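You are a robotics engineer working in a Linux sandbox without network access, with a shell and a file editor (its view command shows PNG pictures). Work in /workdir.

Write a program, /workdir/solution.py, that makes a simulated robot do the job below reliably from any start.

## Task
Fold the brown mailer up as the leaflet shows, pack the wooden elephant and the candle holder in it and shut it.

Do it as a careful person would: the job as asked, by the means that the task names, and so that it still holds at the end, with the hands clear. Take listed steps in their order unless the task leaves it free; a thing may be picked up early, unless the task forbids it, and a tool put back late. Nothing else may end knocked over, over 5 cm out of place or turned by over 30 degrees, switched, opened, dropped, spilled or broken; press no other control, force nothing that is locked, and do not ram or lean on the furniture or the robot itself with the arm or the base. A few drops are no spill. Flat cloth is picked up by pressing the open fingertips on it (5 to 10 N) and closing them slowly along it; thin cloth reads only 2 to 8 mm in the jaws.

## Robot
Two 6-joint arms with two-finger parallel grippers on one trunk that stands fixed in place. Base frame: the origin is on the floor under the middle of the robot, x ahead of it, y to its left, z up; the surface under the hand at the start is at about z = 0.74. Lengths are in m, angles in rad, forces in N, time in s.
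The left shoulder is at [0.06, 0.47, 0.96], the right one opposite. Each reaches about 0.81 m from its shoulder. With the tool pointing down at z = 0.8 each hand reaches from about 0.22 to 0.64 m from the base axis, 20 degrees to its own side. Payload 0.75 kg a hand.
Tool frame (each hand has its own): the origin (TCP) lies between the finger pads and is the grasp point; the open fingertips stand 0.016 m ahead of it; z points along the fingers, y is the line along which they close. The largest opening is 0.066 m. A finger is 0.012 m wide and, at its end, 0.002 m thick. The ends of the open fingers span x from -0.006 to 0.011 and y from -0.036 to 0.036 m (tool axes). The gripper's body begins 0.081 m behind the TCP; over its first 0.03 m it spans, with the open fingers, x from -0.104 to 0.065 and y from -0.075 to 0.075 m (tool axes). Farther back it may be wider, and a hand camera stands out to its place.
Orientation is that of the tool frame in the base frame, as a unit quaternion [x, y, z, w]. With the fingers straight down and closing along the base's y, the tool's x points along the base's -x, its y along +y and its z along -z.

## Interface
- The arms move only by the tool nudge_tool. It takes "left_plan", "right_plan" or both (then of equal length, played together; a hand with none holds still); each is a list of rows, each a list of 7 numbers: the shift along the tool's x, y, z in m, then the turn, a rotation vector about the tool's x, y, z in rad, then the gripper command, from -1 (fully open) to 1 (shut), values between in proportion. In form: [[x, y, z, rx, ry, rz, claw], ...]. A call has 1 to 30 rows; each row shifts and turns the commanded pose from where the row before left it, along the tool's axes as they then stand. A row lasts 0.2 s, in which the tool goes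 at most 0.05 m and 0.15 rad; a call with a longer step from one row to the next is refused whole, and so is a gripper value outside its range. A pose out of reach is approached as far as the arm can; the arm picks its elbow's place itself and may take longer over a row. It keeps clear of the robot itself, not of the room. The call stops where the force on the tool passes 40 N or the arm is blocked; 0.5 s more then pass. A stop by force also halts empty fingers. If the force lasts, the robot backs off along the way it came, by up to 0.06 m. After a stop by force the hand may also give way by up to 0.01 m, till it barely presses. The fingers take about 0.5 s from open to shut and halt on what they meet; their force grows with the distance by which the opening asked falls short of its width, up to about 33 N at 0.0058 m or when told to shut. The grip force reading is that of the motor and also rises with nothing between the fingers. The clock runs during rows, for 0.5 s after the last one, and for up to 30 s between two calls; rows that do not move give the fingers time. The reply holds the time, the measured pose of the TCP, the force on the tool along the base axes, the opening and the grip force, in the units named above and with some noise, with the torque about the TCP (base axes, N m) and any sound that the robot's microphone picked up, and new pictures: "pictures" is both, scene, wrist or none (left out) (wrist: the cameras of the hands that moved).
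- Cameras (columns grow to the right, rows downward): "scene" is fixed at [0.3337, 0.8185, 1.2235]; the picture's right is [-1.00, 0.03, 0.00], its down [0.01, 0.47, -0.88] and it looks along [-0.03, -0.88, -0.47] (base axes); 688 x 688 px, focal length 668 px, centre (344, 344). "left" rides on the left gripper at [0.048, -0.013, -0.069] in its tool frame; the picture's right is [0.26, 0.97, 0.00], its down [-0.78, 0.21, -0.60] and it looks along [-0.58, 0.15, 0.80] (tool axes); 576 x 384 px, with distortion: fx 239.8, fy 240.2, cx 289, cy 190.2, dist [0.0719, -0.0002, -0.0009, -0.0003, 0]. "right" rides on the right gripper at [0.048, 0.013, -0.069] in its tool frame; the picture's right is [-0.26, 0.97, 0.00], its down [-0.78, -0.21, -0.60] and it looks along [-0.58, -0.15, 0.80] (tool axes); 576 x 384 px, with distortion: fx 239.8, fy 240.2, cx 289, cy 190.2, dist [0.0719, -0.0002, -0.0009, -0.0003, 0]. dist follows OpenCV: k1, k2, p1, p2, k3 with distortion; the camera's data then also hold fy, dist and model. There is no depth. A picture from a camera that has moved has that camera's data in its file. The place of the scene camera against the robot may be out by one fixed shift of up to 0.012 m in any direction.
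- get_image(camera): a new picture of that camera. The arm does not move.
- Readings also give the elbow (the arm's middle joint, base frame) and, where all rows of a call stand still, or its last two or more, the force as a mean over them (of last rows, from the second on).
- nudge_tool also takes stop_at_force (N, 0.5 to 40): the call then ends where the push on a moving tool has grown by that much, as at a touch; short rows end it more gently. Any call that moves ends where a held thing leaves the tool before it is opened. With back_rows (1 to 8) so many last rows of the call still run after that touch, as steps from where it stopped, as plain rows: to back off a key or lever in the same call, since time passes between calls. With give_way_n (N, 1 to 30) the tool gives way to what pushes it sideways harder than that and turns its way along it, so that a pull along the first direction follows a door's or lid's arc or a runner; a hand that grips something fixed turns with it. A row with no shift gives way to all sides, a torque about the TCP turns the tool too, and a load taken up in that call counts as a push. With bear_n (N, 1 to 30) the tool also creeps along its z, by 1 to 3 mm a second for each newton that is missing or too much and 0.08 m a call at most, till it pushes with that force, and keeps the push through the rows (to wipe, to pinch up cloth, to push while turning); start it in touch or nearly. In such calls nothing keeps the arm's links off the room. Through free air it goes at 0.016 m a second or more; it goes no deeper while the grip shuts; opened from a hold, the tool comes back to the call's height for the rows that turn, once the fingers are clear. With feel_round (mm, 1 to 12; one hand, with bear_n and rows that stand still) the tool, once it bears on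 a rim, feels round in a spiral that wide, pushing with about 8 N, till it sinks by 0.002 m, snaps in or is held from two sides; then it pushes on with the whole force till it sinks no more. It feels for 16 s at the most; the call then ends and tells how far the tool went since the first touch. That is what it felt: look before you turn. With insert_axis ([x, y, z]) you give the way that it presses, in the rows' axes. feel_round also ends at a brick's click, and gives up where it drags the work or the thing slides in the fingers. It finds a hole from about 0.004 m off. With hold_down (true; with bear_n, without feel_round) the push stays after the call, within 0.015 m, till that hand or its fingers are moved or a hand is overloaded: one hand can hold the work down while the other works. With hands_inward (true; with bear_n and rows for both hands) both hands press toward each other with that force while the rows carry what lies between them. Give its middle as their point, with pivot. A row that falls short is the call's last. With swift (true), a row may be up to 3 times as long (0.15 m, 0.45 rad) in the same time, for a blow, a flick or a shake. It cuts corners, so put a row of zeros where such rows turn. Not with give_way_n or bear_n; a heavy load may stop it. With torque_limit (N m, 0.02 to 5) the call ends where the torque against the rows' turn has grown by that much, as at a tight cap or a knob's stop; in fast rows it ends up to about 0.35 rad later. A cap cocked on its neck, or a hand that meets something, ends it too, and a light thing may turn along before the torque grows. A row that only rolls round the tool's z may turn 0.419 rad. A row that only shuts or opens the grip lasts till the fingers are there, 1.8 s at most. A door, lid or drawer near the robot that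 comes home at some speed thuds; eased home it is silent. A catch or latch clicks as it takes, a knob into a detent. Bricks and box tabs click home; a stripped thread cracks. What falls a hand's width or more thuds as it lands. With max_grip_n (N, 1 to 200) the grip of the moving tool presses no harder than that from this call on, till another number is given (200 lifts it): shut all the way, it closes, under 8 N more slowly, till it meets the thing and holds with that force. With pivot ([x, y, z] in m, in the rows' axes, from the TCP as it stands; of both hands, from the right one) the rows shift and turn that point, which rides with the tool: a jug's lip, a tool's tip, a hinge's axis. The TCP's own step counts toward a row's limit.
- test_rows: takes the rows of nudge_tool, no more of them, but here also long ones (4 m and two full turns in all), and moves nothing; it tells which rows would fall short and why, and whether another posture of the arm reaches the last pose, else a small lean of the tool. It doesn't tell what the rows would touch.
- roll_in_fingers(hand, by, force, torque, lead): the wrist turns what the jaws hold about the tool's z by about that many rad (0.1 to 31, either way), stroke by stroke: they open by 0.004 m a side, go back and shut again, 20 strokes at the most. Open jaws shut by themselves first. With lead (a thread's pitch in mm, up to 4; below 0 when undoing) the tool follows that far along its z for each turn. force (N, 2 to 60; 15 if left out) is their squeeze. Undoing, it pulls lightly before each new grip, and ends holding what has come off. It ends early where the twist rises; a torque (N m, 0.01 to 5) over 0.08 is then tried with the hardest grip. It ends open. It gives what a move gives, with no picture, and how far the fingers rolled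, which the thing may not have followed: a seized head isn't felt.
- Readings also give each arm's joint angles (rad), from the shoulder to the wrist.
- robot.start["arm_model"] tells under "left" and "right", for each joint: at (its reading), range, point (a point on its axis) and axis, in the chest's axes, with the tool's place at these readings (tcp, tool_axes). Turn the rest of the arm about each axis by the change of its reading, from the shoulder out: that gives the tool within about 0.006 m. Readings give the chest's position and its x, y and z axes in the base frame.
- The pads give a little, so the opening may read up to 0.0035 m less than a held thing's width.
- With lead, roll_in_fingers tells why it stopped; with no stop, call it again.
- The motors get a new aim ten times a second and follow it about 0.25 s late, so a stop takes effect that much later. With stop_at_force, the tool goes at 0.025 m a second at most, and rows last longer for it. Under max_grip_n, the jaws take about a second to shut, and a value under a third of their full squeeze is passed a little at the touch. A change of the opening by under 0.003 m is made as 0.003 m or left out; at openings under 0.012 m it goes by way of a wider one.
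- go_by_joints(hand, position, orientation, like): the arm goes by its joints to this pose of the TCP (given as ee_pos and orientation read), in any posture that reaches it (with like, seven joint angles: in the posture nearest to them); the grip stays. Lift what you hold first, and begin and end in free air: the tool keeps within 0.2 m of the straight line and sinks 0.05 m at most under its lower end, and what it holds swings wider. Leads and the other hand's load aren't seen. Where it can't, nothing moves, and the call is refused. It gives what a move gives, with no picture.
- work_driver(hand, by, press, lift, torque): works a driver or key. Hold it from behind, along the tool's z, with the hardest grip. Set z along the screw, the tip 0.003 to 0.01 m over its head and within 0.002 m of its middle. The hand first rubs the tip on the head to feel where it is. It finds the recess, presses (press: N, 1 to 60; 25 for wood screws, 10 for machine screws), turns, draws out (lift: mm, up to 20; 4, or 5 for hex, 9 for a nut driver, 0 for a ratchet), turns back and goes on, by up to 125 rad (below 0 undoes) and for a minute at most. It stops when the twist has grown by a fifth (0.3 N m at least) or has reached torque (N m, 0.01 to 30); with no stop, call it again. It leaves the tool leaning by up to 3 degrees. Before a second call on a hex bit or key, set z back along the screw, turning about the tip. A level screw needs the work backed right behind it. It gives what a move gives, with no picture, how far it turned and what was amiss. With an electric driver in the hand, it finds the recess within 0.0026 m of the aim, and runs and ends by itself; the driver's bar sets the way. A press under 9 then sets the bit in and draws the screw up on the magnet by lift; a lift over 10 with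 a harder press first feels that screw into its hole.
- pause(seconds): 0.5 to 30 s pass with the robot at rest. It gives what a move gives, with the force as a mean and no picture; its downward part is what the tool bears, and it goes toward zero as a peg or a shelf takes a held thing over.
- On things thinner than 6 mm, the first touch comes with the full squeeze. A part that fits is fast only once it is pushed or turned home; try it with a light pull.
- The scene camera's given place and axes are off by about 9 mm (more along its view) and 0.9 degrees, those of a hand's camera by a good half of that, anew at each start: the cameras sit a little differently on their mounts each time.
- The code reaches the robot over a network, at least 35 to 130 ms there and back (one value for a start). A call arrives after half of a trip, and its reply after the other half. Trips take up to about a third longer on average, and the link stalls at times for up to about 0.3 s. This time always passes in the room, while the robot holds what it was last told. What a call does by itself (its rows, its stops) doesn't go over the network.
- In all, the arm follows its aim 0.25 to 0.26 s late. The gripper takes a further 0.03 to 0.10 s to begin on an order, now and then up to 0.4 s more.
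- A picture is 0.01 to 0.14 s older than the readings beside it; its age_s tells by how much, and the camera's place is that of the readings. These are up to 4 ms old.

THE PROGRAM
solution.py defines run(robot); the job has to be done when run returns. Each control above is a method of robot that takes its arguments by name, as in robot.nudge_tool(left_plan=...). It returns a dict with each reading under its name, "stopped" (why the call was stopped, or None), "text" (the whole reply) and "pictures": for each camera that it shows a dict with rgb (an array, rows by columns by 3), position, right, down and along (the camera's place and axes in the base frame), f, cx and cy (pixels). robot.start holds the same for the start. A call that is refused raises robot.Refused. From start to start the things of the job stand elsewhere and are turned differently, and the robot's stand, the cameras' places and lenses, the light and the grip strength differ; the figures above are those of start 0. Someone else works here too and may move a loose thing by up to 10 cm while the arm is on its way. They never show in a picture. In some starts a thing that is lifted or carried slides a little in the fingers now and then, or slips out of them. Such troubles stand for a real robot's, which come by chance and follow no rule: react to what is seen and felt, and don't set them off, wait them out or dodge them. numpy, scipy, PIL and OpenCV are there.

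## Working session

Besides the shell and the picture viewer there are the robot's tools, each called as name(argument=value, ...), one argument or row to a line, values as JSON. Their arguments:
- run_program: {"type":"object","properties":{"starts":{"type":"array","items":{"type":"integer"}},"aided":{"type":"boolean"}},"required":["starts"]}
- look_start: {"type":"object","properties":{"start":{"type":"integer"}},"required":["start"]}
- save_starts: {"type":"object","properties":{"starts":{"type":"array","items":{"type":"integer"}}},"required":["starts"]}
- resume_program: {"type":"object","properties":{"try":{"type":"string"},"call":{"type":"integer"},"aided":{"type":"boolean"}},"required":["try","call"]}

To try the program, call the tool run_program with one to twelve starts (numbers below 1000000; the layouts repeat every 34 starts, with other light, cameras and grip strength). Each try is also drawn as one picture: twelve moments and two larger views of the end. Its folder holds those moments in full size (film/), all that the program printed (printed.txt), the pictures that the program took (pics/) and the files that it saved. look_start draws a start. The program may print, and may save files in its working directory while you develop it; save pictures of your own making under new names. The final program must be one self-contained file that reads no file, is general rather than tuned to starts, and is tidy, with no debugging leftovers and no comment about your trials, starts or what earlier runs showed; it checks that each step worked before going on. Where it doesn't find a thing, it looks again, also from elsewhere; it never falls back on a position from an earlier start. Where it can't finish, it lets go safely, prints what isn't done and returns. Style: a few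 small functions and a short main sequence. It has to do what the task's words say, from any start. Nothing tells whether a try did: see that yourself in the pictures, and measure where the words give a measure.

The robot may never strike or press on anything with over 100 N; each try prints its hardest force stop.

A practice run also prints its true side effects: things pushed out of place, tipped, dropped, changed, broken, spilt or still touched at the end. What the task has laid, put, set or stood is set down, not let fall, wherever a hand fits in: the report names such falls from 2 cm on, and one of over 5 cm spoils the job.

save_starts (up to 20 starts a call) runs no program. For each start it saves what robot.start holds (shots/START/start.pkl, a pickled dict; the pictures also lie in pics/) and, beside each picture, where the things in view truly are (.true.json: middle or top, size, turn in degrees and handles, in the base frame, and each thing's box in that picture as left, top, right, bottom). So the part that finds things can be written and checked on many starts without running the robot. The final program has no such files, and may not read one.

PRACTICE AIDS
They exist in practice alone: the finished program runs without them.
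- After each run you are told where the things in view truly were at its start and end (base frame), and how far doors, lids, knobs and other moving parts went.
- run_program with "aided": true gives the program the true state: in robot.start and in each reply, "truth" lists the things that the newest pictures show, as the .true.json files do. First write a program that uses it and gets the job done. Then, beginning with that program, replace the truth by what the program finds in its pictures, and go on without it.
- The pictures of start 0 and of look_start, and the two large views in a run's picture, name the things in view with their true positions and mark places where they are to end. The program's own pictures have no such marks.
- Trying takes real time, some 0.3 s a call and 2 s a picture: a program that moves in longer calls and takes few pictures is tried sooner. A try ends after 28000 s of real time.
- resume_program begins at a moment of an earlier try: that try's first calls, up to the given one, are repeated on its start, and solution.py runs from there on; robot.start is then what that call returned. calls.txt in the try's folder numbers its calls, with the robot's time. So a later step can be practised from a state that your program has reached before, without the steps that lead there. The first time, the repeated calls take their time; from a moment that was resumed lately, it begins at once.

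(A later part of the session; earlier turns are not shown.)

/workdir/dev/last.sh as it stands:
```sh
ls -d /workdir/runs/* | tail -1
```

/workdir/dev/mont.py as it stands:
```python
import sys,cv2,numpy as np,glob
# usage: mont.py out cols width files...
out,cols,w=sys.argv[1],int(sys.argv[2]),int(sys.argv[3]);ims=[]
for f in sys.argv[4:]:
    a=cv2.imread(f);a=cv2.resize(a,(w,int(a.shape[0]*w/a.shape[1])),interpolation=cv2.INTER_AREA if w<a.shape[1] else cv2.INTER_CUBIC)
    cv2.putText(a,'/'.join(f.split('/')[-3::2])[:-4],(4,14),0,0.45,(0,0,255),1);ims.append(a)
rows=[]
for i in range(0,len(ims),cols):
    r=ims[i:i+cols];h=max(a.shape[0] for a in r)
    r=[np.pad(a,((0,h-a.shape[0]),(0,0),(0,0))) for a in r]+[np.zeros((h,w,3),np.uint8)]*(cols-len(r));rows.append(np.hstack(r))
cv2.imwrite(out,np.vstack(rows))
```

```bash
cd /workdir; L=$(dev/last.sh); echo $L; cat $L/out.txt | sed 's/?.*//' | cut -c1-220; rm pics/a.png; python3 dev/mont.py pics/a.png 4 450 $(ls $L/pics/*_left.png | tail -n 4)
```

```text
/workdir/runs/011_start5
#18 pre |r e[ 2 -3  0] r0 F[-5 -6  2] w0  || [0.315, -0.041, 0.741] 3 tilt 0  
#19 hold 10 |r e[ 2 -3 -1] r1 F[0 1 4] w0  || [0.315, -0.041, 0.741] 3 tilt 0  
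#20 hold 2 |r e[ 3 -1  4] r0 F[-2 -3 11] w0  || [0.316, -0.038, 0.741] 3 tilt 0  
#21 pre |l e[-2  0  1] r1 F[-7  6  3] w66  || [0.316, -0.038, 0.741] 3 tilt 0  
#22 down |l e[-3 -1  3] r1 F[-7  8  8] w66  || [0.316, -0.038, 0.741] 3 tilt 0  
#23 in 2 |l e[-1  2  3] r0 F[-10  12   7] w66  || [0.316, -0.038, 0.741] 3 tilt 0  
#24 in -2 |l e[1 5 2] r0 F[-10  14   8] w66  || [0.317, -0.038, 0.741] 3 tilt 0  
#25 in -5 |l e[3 6 2] r0 F[-9 16 10] w66  || [0.318, -0.039, 0.741] 2 tilt 0  
#26 up 3 |l e[ 1  6 -4] r1 F[ 4  1 -7] w66  || [0.318, -0.039, 0.741] 2 tilt 0  
#27 up 8 |l e[ 2  6 -5] r0 F[ 3  6 -6] w66  || [0.318, -0.039, 0.741] 2 tilt 0 lbe=3 
#28 up 13 |l e[ 1  8 -5] r1 F[-1  7 -5] w66  || [0.318, -0.039, 0.741] 2 tilt 0 lbe=9 
#29 up 18 |l e[ 2 11 -6] r1 F[-2 10 -4] w66  || [0.318, -0.039, 0.741] 2 tilt 0 lbe=14 
#30 up 23 |l e[-2  1 -3] r0 F[-2  2 -5] w66  || [0.319, -0.04, 0.741] 1 tilt 0  
#31 fold 45 |l e[-1  1 -3] r1 F[-2  2 -6] w66  || [0.319, -0.04, 0.741] 1 tilt 0  
#32 back |l e[-3  0  1] r1 F[ 3 -2  3] w66  || [0.319, -0.04, 0.741] 1 tilt 0  
#33 fold 70 |l e[-2  1  0] r1 F[-8  8  1] w66  || [0.319, -0.039, 0.741] 1 tilt 0  
#34 back |l e[-3 -1  2] r1 F[ 1 -2  2] w66  || [0.319, -0.039, 0.741] 1 tilt 0  
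#35 fold 95 |l e[-1  2  0] r1 F[-9  8  2] w66  || [0.319, -0.039, 0.741] 1 tilt 0  
#36 back |l e[-2  0  1] r1 F[ 1 -1  3] w66  || [0.319, -0.039, 0.741] 1 tilt 0  
#37 fold 120 |l e[-1  2  0] r0 F[-8  9  2] w66  || [0.319, -0.039, 0.741] 1 tilt 0  
#38 back |l e[-4 -1  2] r1 F[ 2 -2  3] w66  || [0.319, -0.039, 0.741] 1 tilt 0  
#39 fold 145 |l e[-3  2  0] r1 F[-7  9  3] w66  || [0.319, -0.039, 0.741] 1 tilt 0  
#40 back |l e[-2  0  3] r1 F[ 3 -2  4] w66  || [0.319, -0.039, 0.741] 1 tilt 0  
#41 wait  || [0.319, -0.039, 0.741] 1 tilt 0  
#42 away |l e[-2  2  0] r1 F[-2  2 -6] w66  || [0.319, -0.039, 0.741] 1 tilt 0  
#43 pre |l e[0 0 0] r1 F[ 7 -7 -4] w0  || [0.319, -0.039, 0.741] 1 tilt 0  
#44 down |l e[-1  0  4] r1 F[-5  6  4] w0  || [0.319, -0.039, 0.741] 1 tilt 0  
#45 in 2 |l e[1 2 3] r1 F[-4  8  2] w0  || [0.319, -0.039, 0.741] 1 tilt 0  
#46 in -2 |l e[1 5 3] r0 F[-6 12  4] w0  || [0.319, -0.039, 0.741] 1 tilt 0  
#47 in -5 |l e[1 8 3] r0 F[-7 17 10] w0  || [0.319, -0.039, 0.741] 1 tilt 0  
#48 up 3 |l e[ 0  7 -3] r1 F[ 1  6 -7] w0  || [0.319, -0.039, 0.741] 1 tilt 0 lo=0 
#49 up 8 |l e[ 0  8 -3] r1 F[-2  8 -6] w0  || [0.319, -0.039, 0.741] 1 tilt 0 lo=1 lt=1 li=1 
#50 up 13 |l e[ 0  9 -3] r1 F[-2 11 -6] w0  || [0.319, -0.039, 0.741] 1 tilt 0 lo=1 lt=4 li=3 
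#51 up 18 |l e[ 0 12 -5] r2 F[-2 14 -5] w0  || [0.319, -0.039, 0.741] 1 tilt 0 lt=6 li=6 
#52 up 23 |l e[ 0 11 -3] r2 F[-1 12 -2] w0  || [0.32, -0.044, 0.741] 1 tilt 0 lt=9 li=10 
```

View /workdir/pics/a.png

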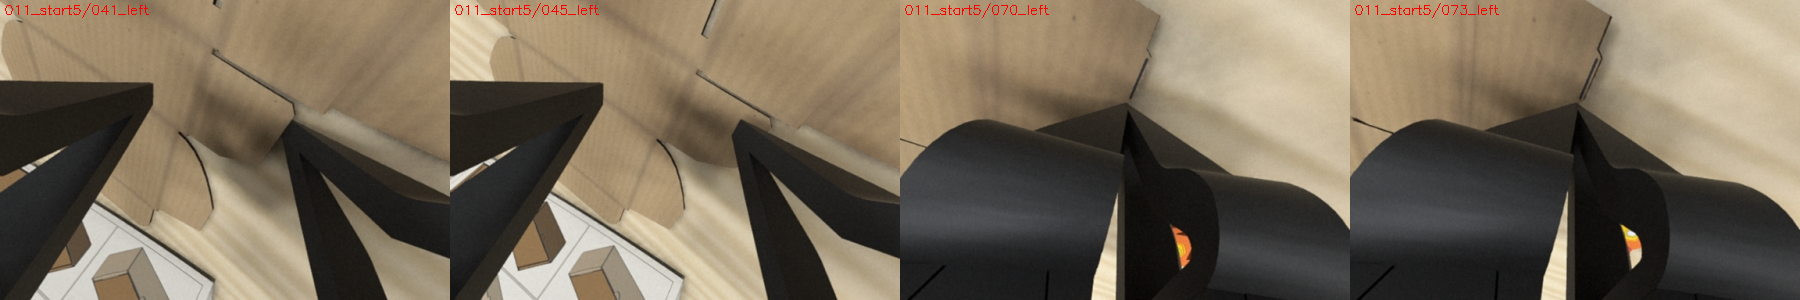

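```bash
cd /workdir; ls; ls dev runs; cat dev/base.py
```

```text
dev
pics
runs
shots
solution.py
start0
tab.py
dev:
base.py
cal.pkl
calib.py
core.py
dry.py
e1.py
e2.py
e3.py
errfit.py
geo.py
last.sh
lib0.py
mk.sh
mont.py
templ.py
vis0.py

runs:
002_start1
004_start5
005_start22
005_start39
005_start5
006_start5
007_start5
008_start5
009_start0
010_start5
011_start5
import numpy as np, cv2, pickle, time
from scipy.spatial.transform import Rotation as Rot
from scipy.ndimage import map_coordinates
from scipy.optimize import least_squares
np.set_printoptions(precision=4, suppress=True, linewidth=200)
HANDS=('left','right'); SIDE={'left':1,'right':-1}; OTHER={'left':'right','right':'left'}
TABLE=0.74
UP=np.array([0,0,1.])
rad=np.radians
def unit(v):
    v=np.asarray(v,float); return v/np.linalg.norm(v)
def frame(z,y):
    z=unit(z); y=np.asarray(y,float); y=unit(y-z*(y@z)); return np.column_stack([np.cross(y,z),y,z])
def rx(a): c,s=np.cos(a),np.sin(a); return np.array([[1,0,0],[0,c,-s],[0,s,c]])
def ry(a): c,s=np.cos(a),np.sin(a); return np.array([[c,0,s],[0,1,0],[-s,0,c]])
def rz(a): c,s=np.cos(a),np.sin(a); return np.array([[c,-s,0],[s,c,0],[0,0,1]])
def rotv(v): return Rot.from_rotvec(v).as_matrix()
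def logr(R): return Rot.from_matrix(R).as_rotvec()
def lean(az,tilt,roll=0):
    """tool pointing down, its tip swung by tilt toward azimuth az; roll 0: big camera on the upper side"""
    return rz(rad(az))@ry(np.pi-rad(tilt))@rz(rad(roll))
UPPER,BEND,FORE,HANDL=0.30585,0.1960,0.3,0.2
LIM=np.array([[-3.054,3.054],[-1.815,1.221],[0.035,3.106],[-3.054,3.054],[-1.832,2.199],[-3.054,3.054]])
def shoulder(h): return np.array([0.06,0.47*SIDE[h],0.96])
def fk(h,q,full=False):
    s=-SIDE[h]; A=rz(s*q[0]); e=shoulder(h)+A@ry(q[1]+BEND)@UP*UPPER
    B=A@ry(q[1]+q[2]); w=e+B@UP*FORE
    C=B@rz(s*q[3]); D=C@ry(q[4]); R=D@rz(s*q[5]); p=w+R@UP*HANDL
    if full: return p,R,[shoulder(h),shoulder(h),e,e,w,w],[s*UP,A[:,1],A[:,1],s*B[:,2],C[:,1],s*R[:,2]]
    return p,R
def ik(h,p,R,near=None):
    s=-SIDE[h]; w=p-R[:,2]*HANDL-shoulder(h); d=np.linalg.norm(w)
    c=(d*d-UPPER**2-FORE**2)/(2*UPPER*FORE)
    if abs(c)>1: return None
    k=np.arccos(c); head=np.arctan2(w[1],w[0])
    q2=np.arctan2(np.hypot(w[0],w[1]),w[2])-np.arctan2(FORE*np.sin(k),UPPER+FORE*np.cos(k))-BEND; q3=k+BEND
    M=(rz(head)@ry(q2+q3)).T@R
    q5=np.arccos(np.clip(M[2,2],-1,1)); a=np.arctan2(M[1,2],M[0,2]); b=np.arctan2(M[2,1],-M[2,0])
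    wrap=lambda x:(x+np.pi)%(2*np.pi)-np.pi
    Q=[np.array([s*head,q2,q3,s*a,q5,s*b]),np.array([s*head,q2,q3,wrap(s*a+np.pi),-q5,wrap(s*b+np.pi)])]
    if near is None: return Q[0]
    return min(Q,key=lambda q:np.abs(q-near).sum())
def margin(q): return -1 if q is None else min((q-LIM[:,0]).min(),(LIM[:,1]-q).min())
def jac(h,q):
    p,R,pts,ax=fk(h,q,True);return np.array([np.r_[np.cross(a,p-c),a] for a,c in zip(ax,pts)]).T
def reach(h,p,R,q,stiff=0.):
    """joints near q for a pose; the lean gives a little where the wrist is stretched straight"""
    e=ik(h,p,R,q)
    if e is None: return None
    if abs(e[4])>.3 and abs(e[3]-q[3])<.6: return e
    q0=q; q=np.r_[e[:3],q[3],q[4],q[5]]; W=np.array([50,50,50,1,1,1.])
    for _ in range(25):
        P,Q=fk(h,q); J=jac(h,q)*W[:,None]; r=np.r_[p-P,logr(R@Q.T)]*W; A=J.T@J+np.eye(6)*1e-3; b=J.T@r
        k=max(0,.3-abs(q[4]))**2; A[3,3]+=k; b[3]+=k*(q0[3]-q[3]); d=np.linalg.solve(A,b); q=q+d*min(1,.4/np.abs(d).max())
        if np.abs(d).max()<1e-5: break
    return q
def posture(h,p,R):
    e=ik(h,p,R,np.zeros(6))
    if e is None: return None
    a=ik(h,p,R); b=np.r_[a[:3],(a[3]+2*np.pi)%(2*np.pi)-np.pi,-a[4],(a[5]+2*np.pi)%(2*np.pi)-np.pi]
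    e=min((a,b),key=lambda q:abs(q[3])+.7*abs(q[5]))
    if abs(e[4])<.3: return reach(h,p,R,np.r_[e[:3],0,e[4]*np.cos(e[3]),(e[3]+e[5]+np.pi)%(2*np.pi)-np.pi])
    return e
def load(q):
    fore=3.7*np.sin(q[1]+q[2]); return 5.2*np.sin(q[1]+BEND)+fore,fore
def deadband(q):
    """command minus position of each joint while it runs down / up"""
    g2,g3=load(q)
    return np.array([-1,-3.8*g2,-4,-3,-1,-5])/1000, np.array([1,1.0*g2,10,3,-5,5])/1000*[1,1,1,1,0,1]
def truth(r): return {t['name'].replace('brown mailer ',''):t for t in r.get('truth',[])}
SHORT={'front wall':'F','back wall':'B','left front ear':'lfe','right front ear':'rfe','left back ear':'lbe','right back ear':'rbe','left outer wall':'lo','left wall top':'lt','left inner wall':'li','right outer wall':'ro','right wall top':'rt','right inner wall':'ri','lid':'lid','left lid wing':'lw','right lid wing':'rw','tuck flap':'tk'}
def tline(r):
    T=truth(r); m=T.get('brown mailer')
    return (f"{m['centre']} {m['yaw']+90:.0f} tilt {m['tilt']} " if m else '')+' '.join(f"{v}={T[k]['now']:.0f}" for k,v in SHORT.items() if k in T and abs(T[k]['now'])>0.4)+' ?'+','.join(v for k,v in SHORT.items() if k not in T)
OUT=open('out.txt','w') if 'NOOUT' not in globals() else None
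def say(*a): print(*a,file=OUT,flush=True)
class Rig:
    def __init__(s,robot):
        s.robot=robot; s.r=robot.start; s.log=[]; s.n=0; s.qd={}
        s.off={h:np.zeros(6) for h in HANDS}; s.mount={h:np.zeros(6) for h in HANDS}
        s.qc={h:s.q(h) for h in HANDS}; s.cmd={h:s.read(h) for h in HANDS}; s.goal=dict(s.cmd); s.claw={h:-1. for h in HANDS}
    def read(s,h): return np.array(s.r[h+'_ee_pos']), Rot.from_quat(s.r[h+'_orientation']).as_matrix()
    def q(s,h): return reach(h,*s.read(h),np.delete(s.r[h+'_joint angles'],2))
    def pose(s,h): return fk(h,s.q(h)+s.off[h])
    def go(s,step=0.03,turn=0.1,pictures='none',hold=1,tag='',fresh=False,joint=False,**kw):
        T={h:kw.pop(h) for h in HANDS if h in kw}
        T={h:(v if isinstance(v,list) else [v]) for h,v in T.items()}
        m=max(map(len,T.values())); plans={h:[] for h in T}
        if fresh:
            for h in T: s.goal[h]=s.pose(h)
        qd={h:s.q(h)+s.off[h] if fresh or h not in s.qd else s.qd[h] for h in T}; path={h:[] for h in T}
        for k in range(m):
            W={h:v[min(k,len(v)-1)] for h,v in T.items()}; n=1; q0={h:path[h][-1][0] if path[h] else qd[h] for h in T}
            for h,w in W.items():
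                n=max(n,int(np.ceil(np.linalg.norm(w[0]-s.goal[h][0])/step-1e-6)),int(np.ceil(np.linalg.norm(logr(s.goal[h][1].T@w[1]))/turn-1e-6)))
                if joint:
                    q1=posture(h,*w[:2])
                    if q1 is None: raise RuntimeError(f'reach {h} {tag} {k}')
                    n=max(n,int(np.ceil((np.abs(q1-q0[h])/[.07,.07,.1,.14,.14,.14]).max())))
            for h,w in W.items():
                p0,R0=s.goal[h]; rv=logr(R0.T@w[1]); c0=s.claw[h]; c1=w[2] if len(w)>2 else c0; q=q0[h]; q1=posture(h,*w[:2]) if joint else None
                for i in range(1,n+1):
                    q=q0[h]+(q1-q0[h])*i/n if joint else reach(h,p0+(w[0]-p0)*i/n,R0@rotv(rv*i/n),q)
                    if q is None or margin(q-s.off[h])<0.02: raise RuntimeError(f'reach {h} {tag} {k} {i} {q}')
                    path[h].append((q,c0+(c1-c0)*i/n))
                s.goal[h]=(np.array(w[0],float),w[1]); s.claw[h]=c1
        for h in T:
            for q,c in path[h]:
                dq=q-qd[h]; lo,hi=deadband(q); o=s.qc[h]-qd[h]+s.off[h]
                o=o+np.clip(np.where(dq>0,hi,lo)-o,-8*abs(dq),8*abs(dq))
                qd[h]=q; s.qc[h]=q-s.off[h]+o; p,R=fk(h,s.qc[h]); pc,Rc=s.cmd[h]
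                d=Rc.T@(p-pc); r=logr(Rc.T@R); f=min(1,.0495/(np.linalg.norm(d)+1e-9),.149/(np.linalg.norm(r)+1e-9)); d*=f; r*=f
                plans[h].append([*map(float,d),*map(float,r),float(np.clip(c,-1,1))]); s.cmd[h]=(pc+Rc@d,Rc@rotv(r))
            plans[h]+=[[0,0,0,0,0,0,float(s.claw[h])]]*hold
        s.path=path; s.qd.update(qd)
        n=len(plans[h]); t0=s.r['time']
        for i in range(0,n,30):
            s.r=s.robot.nudge_tool(**{h+'_plan':v[i:i+30] for h,v in plans.items()},pictures=pictures if i+30>=n else 'none',**kw); s.n+=1
            if s.r['stopped'] or 'out of reach' in s.r['text']:
                s.report(tag,T); raise RuntimeError('stopped')
        s.report(tag,T)
        return s.r
    def report(s,tag,hands):
        o=f"#{s.n} {tag}"
        for h in hands:
            p,R=s.goal[h]; q,Q=s.pose(h)
            o+=f" |{h[0]} e{((q-p)*1000).round().astype(int)} r{np.degrees(np.linalg.norm(logr(Q@R.T))):.0f}{' Q4!%.1f'%(s.q(h)[3]-s.qc[h][3]) if abs(s.q(h)[3]-s.qc[h][3])>.1 else ''} F{np.round(s.r[h+'_wrist_force']).astype(int)} w{s.r[h+'_grip_width']*1000:.0f}"
        extra=[l for l in s.r['text'].split('\n') if not l.startswith(('time','left_','right_','chest','left joints','right joints'))]
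        say(o,s.r['stopped'] or '',*extra,'||',tline(s.r))
        s.log.append(dict(s.r,n=s.n,tag=tag,qc=dict(s.qc),goal=dict(s.goal),cmd=dict(s.cmd),pictures={k:{a:b for a,b in v.items() if a!='rgb'} for k,v in s.r.get('pictures',{}).items()}))
    def mark(s,name):
        d={k:v for k,v in s.__dict__.items() if k not in('robot','r','log','path')}
        pickle.dump(d,open(f'state_{name}.pkl','wb')); say('MARK',name,'call',s.n)
    def restore(s,blob):
        import base64; s.__dict__.update(pickle.loads(base64.b64decode(blob)))
    def save(s): pickle.dump(s.log,open('log.pkl','wb'))
    def at(s,u,v,w): return np.array([s.box[0],s.box[1],TABLE])+rz(s.box[2])@[u/1000,v/1000,w/1000]
    def tool(s,u,v,w,az,tilt,roll=0,tip=(0,0,.016),claw=None):
        R=rz(s.box[2])@lean(az,tilt,roll); p=s.at(u,v,w)-R@tip
        return (p,R) if claw is None else (p,R,claw)

def run(robot):
    g=Rig(robot)
    try:
        if STATE: g.restore(STATE)
        main(g)
    except Exception as e:
        import traceback; say(traceback.format_exc()[-400:])
    g.save()
```

```bash
cd /workdir; cat dev/calib.py; cat dev/mk.sh; cat dev/dry.py; cat dev/e2.py; cat dev/mont.py; cat dev/vis0.py; cat dev/geo.py
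```

```text
HALF=np.array([(-120,11),(-120,90),(-118.5,92),(-116,120),(-101,144),(-62,144),(-60,146),(-60,154.3),(-57,161),(-53,220.5),(53,220.5),(57,161),(60,154.3),(60,146),(62,144),(101,144),(116,120),(118.5,92),(122.5,86),(128.5,100),(141,114),(156,126),(170,133),(210,133),(228,82),(234.6,82),(236,77),(266,77),(281.5,72.5),(288,62),(290,52),(290,0)])/1000
def samples(half=HALF,gap=0.005):
    P=[];N=[]
    for s in(1,-1):
        h=half*[1,s]
        for i,(a,b) in enumerate(zip(h[:-1],h[1:])):
            L=np.linalg.norm(b-a)
            if L<0.012: continue
            d=(b-a)/L
            for t in np.arange(0.003,L-0.002,gap): P.append(a+d*t);N.append(np.array([-d[1],d[0]])*s)
    return np.c_[P,np.zeros(len(P))],np.c_[N,np.zeros(len(P))]
def project(cam,C,Rc,X):
    x=(X-C)@Rc; z=np.maximum(x[:,2],1e-3); a,b=x[:,0]/z,x[:,1]/z
    if 'dist' in cam:
        k1,k2,p1,p2,k3=cam['dist']; r=np.minimum(a*a+b*b,9); g=1+k1*r+k2*r*r+k3*r**3
        a,b=a*g+2*p1*a*b+p2*(r+2*a*a),b*g+p1*(r+2*b*b)+2*p2*a*b
    return np.c_[cam['cx']-.5+cam['f']*a,cam['cy']-.5+cam.get('fy',cam['f'])*b]
def campose(cam): return np.array(cam['position']),Rot.from_matrix(np.column_stack([cam['right'],cam['down'],cam['along']])).as_matrix()
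def fit_flat(cam,box,C0,R0,wide=1.):
    rgb=cam['rgb'].astype('f'); L=np.log(rgb[...,2]+rgb[...,1]*.3+10); dark=cv2.morphologyEx((rgb.max(2)<0.42*np.percentile(rgb.max(2),70)).astype('u1'),cv2.MORPH_OPEN,np.ones((7,7)))
    bad=cv2.dilate(dark,np.ones((9,9)))
    P,N=samples(); P=P@rz(box[2]).T+[box[0],box[1],0.743]; N=N@rz(box[2]).T
    P[:,2]-=0.003*(((C0-P)*N).sum(1)>0)
    pose=lambda x:(C0+x[:3],rotv(x[3:])@R0)
    G=cv2.GaussianBlur(L,(0,0),3);gx=cv2.Sobel(G,-1,1,0)/8*(1-bad);gy=cv2.Sobel(G,-1,0,1)/8*(1-bad)
    def score(x):
        C,R=pose(x);a=project(cam,C,R,P);n=project(cam,C,R,P+N*.001)-a;n/=np.linalg.norm(n,axis=1)[:,None]+1e-9
        v=map_coordinates(gx,a.T[::-1],order=0)*n[:,0]+map_coordinates(gy,a.T[::-1],order=0)*n[:,1];return np.clip(v,-.03,.03).sum()
    rng=np.random.default_rng(0);x=np.zeros(6);best=score(x)
    for sc in[1]*int(1200*wide)+[.4]*400+[.15]*200:
        y=x*(sc<1)+rng.normal(size=6)*sc*wide*np.array([.005,.005,.005,.035,.035,.025]);v=score(y)
        if v>best:x,best=y,v
    for W,sig in((10,1.5),(6,1.2),(4,1),(3,.8),(2.5,.8)):
        G=cv2.GaussianBlur(L,(0,0),sig)
        C,R=pose(x);a=project(cam,C,R,P);t=project(cam,C,R,P+np.cross(UP,N)*.001)-a;n=np.c_[t[:,1],-t[:,0]];n/=np.linalg.norm(n,axis=1)[:,None]+1e-9
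        n*=np.sign(((project(cam,C,R,P+N*.001)-a)*n).sum(1))[:,None]
        ts=np.arange(-W-1,W+1.01,.25);S=a[:,None]+ts[None,:,None]*n[:,None];co=[S[...,1],S[...,0]]
        v=map_coordinates(G,co,order=1,mode='nearest');d=v[:,8:]-v[:,:-8];k=d.argmax(1)
        ok=(map_coordinates(bad,co,order=0,cval=1).max(1)==0)&(d.max(1)>.06)&(k>0)&(k<d.shape[1]-1)&(((P-C)@R)[:,2]>.03)
        e=a+ts[k+4][:,None]*n
        f=lambda x:np.r_[((project(cam,*pose(x),P[ok])-e[ok])*n[ok]).sum(1),x[:3]/.03,x[3:]/.2]
        r=least_squares(f,x,loss='cauchy',f_scale=max(.4,W/6),x_scale=[.001]*3+[.005]*3);x=r.x
    cov=np.linalg.inv(r.jac.T@r.jac+np.eye(6))+np.diag([.0006]*3+[.002]*3)**2
    return pose(x),ok.sum(),np.median(np.abs(r.fun[:-6])),np.linalg.cholesky(np.linalg.inv(cov)).T
def camera_pose(h,q,off,mount,eye):
    p,R=fk(h,q+off); return p+R@(eye[0]+mount[:3]),R@rotv(mount[3:])@eye[1]
def solve_cal(g,views,box0):
    def f(x):
        o=[]
        for h,q,eye,(C,R),W,box in views:
            k=3+12*HANDS.index(h); Cm,Rm=camera_pose(h,q,x[k:k+6],x[k+6:k+12],eye)
            T=rz(x[2]-box[2]); Cw=T@(C-[box[0],box[1],0])+[x[0],x[1],0]
            o.append(W@np.r_[Cm-Cw,logr(Rm@(T@R).T)])
        return np.r_[np.ravel(o),(x[:3]-box0)/[.03,.03,.1],x[3:]/np.tile([.025,.015,.015,.04,.04,.04,.004,.004,.004,.007,.007,.007],2)]
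    r=least_squares(f,np.r_[box0,np.zeros(24)],loss='soft_l1',f_scale=2); x=r.x
    g.box=x[:3].copy()
    for i,h in enumerate(HANDS): g.off[h]=x[3+12*i:9+12*i]; g.mount[h]=x[9+12*i:15+12*i]
    return np.sqrt((r.fun[:-27].reshape(-1,6)**2).mean(1))
def calibrate(g):
    m=truth(g.r)['brown mailer']; g.box=np.array([*m['centre'][:2],rad(m['yaw']+90)]); box0=g.box.copy(); c=np.r_[g.box[:2],TABLE]
    g.park={h:(np.array([0.28,0.36*SIDE[h],1.0]),lean(-SIDE[h]*30,0)) for h in HANDS}
    g.go(**g.park,pictures='scene'); views=[]
    for h in HANDS:
        s=SIDE[h]
        for (dx,dy,z,az,tilt,roll) in [(0,.1,.18,0,-20,0),(0,.1,.12,-60,-15,0),(-.03,.16,.10,-90,30,0),(-.0,.14,.12,-90,35,70),(0.05,.12,.12,-90,30,-70),(0.08,.10,.15,-120,0,0),(0.0,.0,.10,-60,10,0)]:
            r=g.go(**{h:(c+[dx,dy*s,z],lean(az*s,tilt,roll*s))},pictures='wrist',hold=2,tag='cal'); cam=r['pictures'][h]
            p,R=g.read(h); C0,R0=campose(cam); eye=(R.T@(C0-p),R.T@R0)
            P,n,med,W=fit_flat(cam,g.box,*camera_pose(h,g.q(h),g.off[h],g.mount[h],eye))
            if n>60 and med<.5: views.append((h,g.q(h),eye,P,W,g.box.copy()))
        g.go(**{h:g.park[h]})
    say('cal',solve_cal(g,views,box0).round(1),g.box,box0,*[(np.degrees(g.off[h]).round(1),(g.mount[h]*1000).round(1)) for h in HANDS])
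    for h in HANDS: g.goal[h]=g.pose(h)
    g.mark('cal')
#!/bin/bash
# mk.sh exp.py [statefile]
cd /workdir; cat dev/base.py dev/calib.py > solution.py
if [ -n "$2" ]; then echo "STATE='$(base64 -w0 $2)'" >> solution.py; else echo "STATE=None" >> solution.py; fi
cat $1 >> solution.py
import sys,os,pickle,numpy as np
os.makedirs('/tmp/dry',exist_ok=True);src=open('/workdir/solution.py').read();os.chdir('/tmp/dry')
M={};exec(compile(src,'solution.py','exec'),M);globals().update(M)
class Fake:
    def __init__(s): s.start=pickle.load(open('/workdir/shots/5/start.pkl','rb'));s.g=None;s.frames=[]
    def reply(s):
        g=s.g;r=dict(stopped=None,text='',time=0,pictures={})
        for h in HANDS:
            q=g.qd[h]-g.off[h] if h in g.qd else reach(h,*g.goal[h],g.qc[h])-g.off[h];p,R=fk(h,q)
            r.update({h+'_ee_pos':p,h+'_orientation':Rot.from_matrix(R).as_quat(),h+'_joint angles':np.insert(q,2,0),h+'_wrist_force':[0,0,0],h+'_grip_width':.033*(1-g.claw[h])})
        return r
    def nudge_tool(s,**kw): return s.reply()
    pause=get_image=nudge_tool
f=Fake();g=Rig(f);f.g=g
if STATE: g.restore(STATE);g.r=f.reply()
g.dry=True
rep=g.report
def report(tag,hands):
    f.frames.append((tag,{h:list(g.path[h]) if h in g.path else [(g.q(h)+g.off[h],g.claw[h])] for h in HANDS},g.box.copy(),dict(getattr(g,'fold',{}))));rep(tag,hands)
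g.report=report
try: main(g)
except RuntimeError as e: print('FAIL',e)
pickle.dump(f.frames,open('/tmp/dry/frames.pkl','wb'));print('calls',g.n)
if os.path.exists('/workdir/dev/check.py'): exec(open('/workdir/dev/check.py').read())
def main(g):
    g.box=np.array([.3224,-.0408,.05])
    g.go(right=g.tool(0,-40,60,70,15,claw=1),tag='pre',joint=True)
    for w in(10,2): g.go(right=g.tool(0,-40,w,70,15),tag=f'hold {w}')
    for (u,e,A,cl) in((82,144,(-85,30,-90),-1),(0,220,(-85,8,-90),1)):
        R=g.tool(0,0,0,*A)[1]; tip=(0.002,-np.sign(R[2,1])*.034*(cl<0),.016)
        g.go(left=g.tool(u,e+20,70,*A,tip=tip,claw=cl),tag='pre',joint=True)
        g.go(left=[g.tool(u,e+12,10,*A,tip=tip),g.tool(u,e+12,-3,*A,tip=tip)],tag='down',step=.01)
        for v in(2,-2,-5): g.go(left=g.tool(u,e+v,-3,*A,tip=tip),tag=f'in {v}',step=.003)
        for v,w in((-5,3),(-6,8),(-8,13),(-12,18),(-18,23)): g.go(left=g.tool(u,e+v,w,*A,tip=tip),tag=f'up {w}',step=.003,pictures='wrist' if w in(8,23) else 'none')
        if u:
            arc=lambda a,r=42:g.tool(u,90+r*np.cos(rad(a))+2*np.sin(rad(a)),1.5+r*np.sin(rad(a))-2*np.cos(rad(a)),*A,tip=tip)
            a0=30
            for a in(45,70,95,120,145):
                g.go(left=[arc(b) for b in np.arange(a0,a+1,5)],tag=f'fold {a}',step=.006)
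                g.go(left=[arc(b) for b in np.arange(a,14,-10)],tag='back',step=.01); a0=20
            g.r=g.robot.pause(seconds=20);g.n+=1;g.report('wait',[])
            g.go(left=[g.tool(u,e+30,20,*A,tip=tip),g.tool(u,e+30,90,*A,tip=tip)],tag='away')
import sys,cv2,numpy as np,glob
# usage: mont.py out cols width files...
out,cols,w=sys.argv[1],int(sys.argv[2]),int(sys.argv[3]);ims=[]
for f in sys.argv[4:]:
    a=cv2.imread(f);a=cv2.resize(a,(w,int(a.shape[0]*w/a.shape[1])),interpolation=cv2.INTER_AREA if w<a.shape[1] else cv2.INTER_CUBIC)
    cv2.putText(a,'/'.join(f.split('/')[-3::2])[:-4],(4,14),0,0.45,(0,0,255),1);ims.append(a)
rows=[]
for i in range(0,len(ims),cols):
    r=ims[i:i+cols];h=max(a.shape[0] for a in r)
    r=[np.pad(a,((0,h-a.shape[0]),(0,0),(0,0))) for a in r]+[np.zeros((h,w,3),np.uint8)]*(cols-len(r));rows.append(np.hstack(r))
cv2.imwrite(out,np.vstack(rows))
import sys;sys.path.insert(0,'/workdir/dev')
from core import *
import json,glob
from scipy.ndimage import map_coordinates
from scipy.optimize import least_squares
HALF=np.array([(-120,11),(-120,90),(-118.5,92),(-116,120),(-101,144),(-62,144),(-60,146),(-60,154.3),(-57,161),(-53,220.5),(53,220.5),(57,161),(60,154.3),(60,146),(62,144),(101,144),(116,120),(118.5,92),(122,86),(128,101),(140,115),(155,127),(170,133),(210,133),(228,82),(234.6,82),(236,77),(266,77),(281,71),(288,62),(290,52),(290,0)])/1000
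def samples(half=HALF,gap=0.005):
    P=[];N=[];I=[]
    for s in(1,-1):
        h=half*[1,s]
        for i,(a,b) in enumerate(zip(h[:-1],h[1:])):
            L=np.linalg.norm(b-a)
            if L<0.012: continue
            d=(b-a)/L
            for t in np.arange(0.003,L-0.002,gap): P.append(a+d*t);N.append(np.array([-d[1],d[0]])*s);I.append(i)
    return np.c_[P,np.zeros(len(P))],np.c_[N,np.zeros(len(P))],np.array(I)
def project(cam,C,Rc,X):
    x=(X-C)@Rc; z=np.maximum(x[:,2],1e-3); a,b=x[:,0]/z,x[:,1]/z
    if 'dist' in cam:
        k1,k2,p1,p2,k3=cam['dist']; r=np.minimum(a*a+b*b,9); g=1+k1*r+k2*r*r+k3*r**3
        a,b=a*g+2*p1*a*b+p2*(r+2*a*a),b*g+p1*(r+2*b*b)+2*p2*a*b
    return np.c_[cam['cx']-.5+cam['f']*a,cam['cy']-.5+cam.get('fy',cam['f'])*b]
def campose(cam): return np.array(cam['position']),Rot.from_matrix(np.column_stack([cam['right'],cam['down'],cam['along']])).as_matrix()
def fit(cam,c,yaw,draw=None,start=None):
    rgb=cam['rgb'].astype('f'); L=np.log(rgb[...,2]+rgb[...,1]*.3+10); dark=cv2.morphologyEx((rgb.max(2)<0.42*np.percentile(rgb.max(2),70)).astype('u1'),cv2.MORPH_OPEN,np.ones((7,7)))
    bad=cv2.dilate(dark,np.ones((9,9)))
    P,N,I=samples(); P=P@rz(yaw).T+[c[0],c[1],0.743]; N=N@rz(yaw).T
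    C0,R0=campose(cam); P[:,2]-=0.003*(((C0-P)*N).sum(1)>0)
    pose=lambda x:(C0+x[:3],Rot.from_rotvec(x[3:]).as_matrix()@R0)
    # coarse: shift search
    G=cv2.GaussianBlur(L,(0,0),3);gx=cv2.Sobel(G,-1,1,0)/8*(1-bad);gy=cv2.Sobel(G,-1,0,1)/8*(1-bad)
    def score(x):
        C,R=pose(x);a=project(cam,C,R,P);n=project(cam,C,R,P+N*.001)-a;n/=np.linalg.norm(n,axis=1)[:,None]+1e-9
        v=map_coordinates(gx,a.T[::-1],order=0)*n[:,0]+map_coordinates(gy,a.T[::-1],order=0)*n[:,1];return np.clip(v,-.03,.03).sum()
    rng=np.random.default_rng(0);x=np.zeros(6) if start is None else start;best=score(x)
    for sc in[1]*1200+[.4]*400+[.15]*200:
        y=x*(sc<1)+rng.normal(size=6)*sc*[.005,.005,.005,.035,.035,.025];v=score(y)
        if v>best:x,best=y,v
    for W,sig in((10,1.5),(6,1.2),(4,1),(3,.8),(2.5,.8)):
        G=cv2.GaussianBlur(L,(0,0),sig)
        C,R=pose(x);a=project(cam,C,R,P);t=project(cam,C,R,P+np.cross(UP,N)*.001)-a;n=np.c_[t[:,1],-t[:,0]];n/=np.linalg.norm(n,axis=1)[:,None]+1e-9
        n*=np.sign(((project(cam,C,R,P+N*.001)-a)*n).sum(1))[:,None]
        ts=np.arange(-W-1,W+1.01,.25);S=a[:,None]+ts[None,:,None]*n[:,None];co=[S[...,1],S[...,0]]
        v=map_coordinates(G,co,order=1,mode='nearest');d=v[:,8:]-v[:,:-8];k=d.argmax(1)
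        ok=(map_coordinates(bad,co,order=0,cval=1).max(1)==0)&(d.max(1)>.06)&(k>0)&(k<d.shape[1]-1)&(((P-C)@R)[:,2]>.03)
        e=a+ts[k+4][:,None]*n
        f=lambda x:np.r_[((project(cam,*pose(x),P[ok])-e[ok])*n[ok]).sum(1),x[:3]/.03,x[3:]/.2]
        r=least_squares(f,x,loss='cauchy',f_scale=max(.4,W/6),x_scale=[.001]*3+[.005]*3);x=r.x
    if draw is not None:
        im=cv2.resize(cam['rgb'][...,::-1],None,fx=2,fy=2)
        for p,o in zip(project(cam,*pose(x),P),ok): cv2.circle(im,tuple(np.clip(p*2+.5,-9,3000).round().astype(int)),1,(0,255,0) if o else (0,0,255),-1)
        draw.append(im)
    # residual in mm along N
    C,R=pose(x);a=project(cam,C,R,P);sc=((project(cam,C,R,P+N*.001)-a)*n).sum(1)
    return pose(x),ok.sum(),np.median(np.abs(r.fun[:-6])),(I[ok],(((e-a)*n).sum(1)/sc)[ok],sc[ok])
def loadrun(d):
    log=pickle.load(open(d+'/log.pkl','rb'));F={}
    for f in glob.glob(d+'/pics/*.json'):
        if f.endswith('true.json'):continue
        j=json.load(open(f));F.setdefault(f.split('_')[-1][:-5],[]).append((f,j))
    for k in F:F[k].sort()
    used={k:1 for k in F}
    for r in log:
        for k,c in r['pictures'].items():
            c['file']=F[k][used[k]][0][:-5]+'.png';used[k]+=1;c['rgb']=cv2.imread(c['file'])[...,::-1].copy()
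    return log
if __name__=='__main__':
    from geo import boxframe
    out={};res=[]
    for d in sys.argv[1:]:
        log=loadrun(d);T={t['name']:t for r in log for t in r['truth']};c,yaw=boxframe(T);dr=[]
        for r in log:
            for h in HANDS:
                if h not in r['pictures']:continue
                cam=r['pictures'][h];(C,R),n,m,rs=fit(cam,c,yaw,dr);C0,R0=campose(cam);dR=R@R0.T
                p=np.array(r[h+'_ee_pos']);pt=C+dR@(p-C0);Rt=Rot.from_quat(r[h+'_orientation']).as_matrix()
                if d==sys.argv[1]:print(r['n'],h[0],n,'%.2f'%m,'dp',((pt-p)*1000).round(1),'dr',np.degrees(Rot.from_matrix(dR).as_rotvec()).round(1),'tool',(Rt.T@(pt-p)*1000).round(1),np.degrees(Rt.T@Rot.from_matrix(dR).as_rotvec()).round(1))
                out.setdefault((d,h),[]).append(dict(n=r['n'],q=np.delete(r[h+'_joint angles'],2),p=p,R=Rt,C0=C0,R0=R0,C=C,Rc=R,cnt=n,med=m,cmd=r['cmd'][h],F=r[h+'_wrist_force'],M=r[h+'_ft_torque']))
                if m<.35:res.append(np.c_[rs])
    pickle.dump(out,open('/workdir/dev/cal.pkl','wb'))
    res=np.vstack(res);res=res[res[:,2]>.5]
    print([(int(i),round(float(np.median(res[res[:,0]==i,1])),1)) for i in np.unique(res[:,0])])
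    cv2.imwrite('pics/a.png',cv2.resize(np.vstack([np.hstack(dr[0:2]),np.hstack(dr[13:15])]),None,fx=.7,fy=.7,interpolation=cv2.INTER_AREA))
import json,pickle,numpy as np,cv2,collections
np.set_printoptions(precision=4,suppress=True)
acc=collections.defaultdict(list)
def truth(s):
    T={}
    for c in('scene','left','right'):
        for t in json.load(open(f'shots/{s}/pics/000_{c}.true.json'))['things']: T[t['name']]=t
    return T
def boxframe(T):
    c=np.array(T['brown mailer']['centre'][:2]);
    a=np.radians(T['brown mailer']['yaw']+90)
    if 'brown mailer left inner wall' in T and 'brown mailer right inner wall' in T:
        d=np.subtract(T['brown mailer left inner wall']['handles'][0],T['brown mailer right inner wall']['handles'][0]);a=np.arctan2(d[1],d[0])-np.pi/2
    return c,a
if __name__=='__main__':
  for s in range(40):
    T=truth(s);c,a=boxframe(T);R=np.array([[np.cos(a),np.sin(a)],[-np.sin(a),np.cos(a)]])
    for n,t in T.items():
        if 'pivot' in t:
            acc[n].append(np.r_[R@(np.array(t['pivot'][:2])-c),R@(np.array(t['centre'][:2])-c),R@(np.array(t.get('handles',[t['centre']])[0][:2])-c)])
  for n,v in sorted(acc.items()): print(n,len(v),np.mean(v,0)*1000)
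  out=[]
  for s in (14,12,31,39,5,37):
    T=truth(s);c,a=boxframe(T);P=pickle.load(open(f'shots/{s}/start.pkl','rb'))['pictures']['scene']
    X,Y=np.meshgrid(np.arange(0.95,-0.05,-0.0016),np.arange(0.5,-0.5,-0.0016),indexing='ij')
    W=np.stack([X,Y,0*X+0.743],-1)-P['position'];z=W@P['along']
    im=cv2.remap(P['rgb'],(P['cx']+P['f']*(W@P['right'])/z).astype('f'),(P['cy']+P['f']*(W@P['down'])/z).astype('f'),cv2.INTER_CUBIC)[...,::-1].copy()
    for x in np.arange(0,0.95,0.1): cv2.line(im,(0,int((0.95-x)/.0016)),(12,int((0.95-x)/.0016)),(0,0,255));cv2.putText(im,'%.1f'%x,(14,int((0.95-x)/.0016)+4),0,.4,(0,0,255))
    out.append(im)
  cv2.imwrite('pics/a.png',np.vstack([np.hstack(out[:3]),np.hstack(out[3:])]))
```

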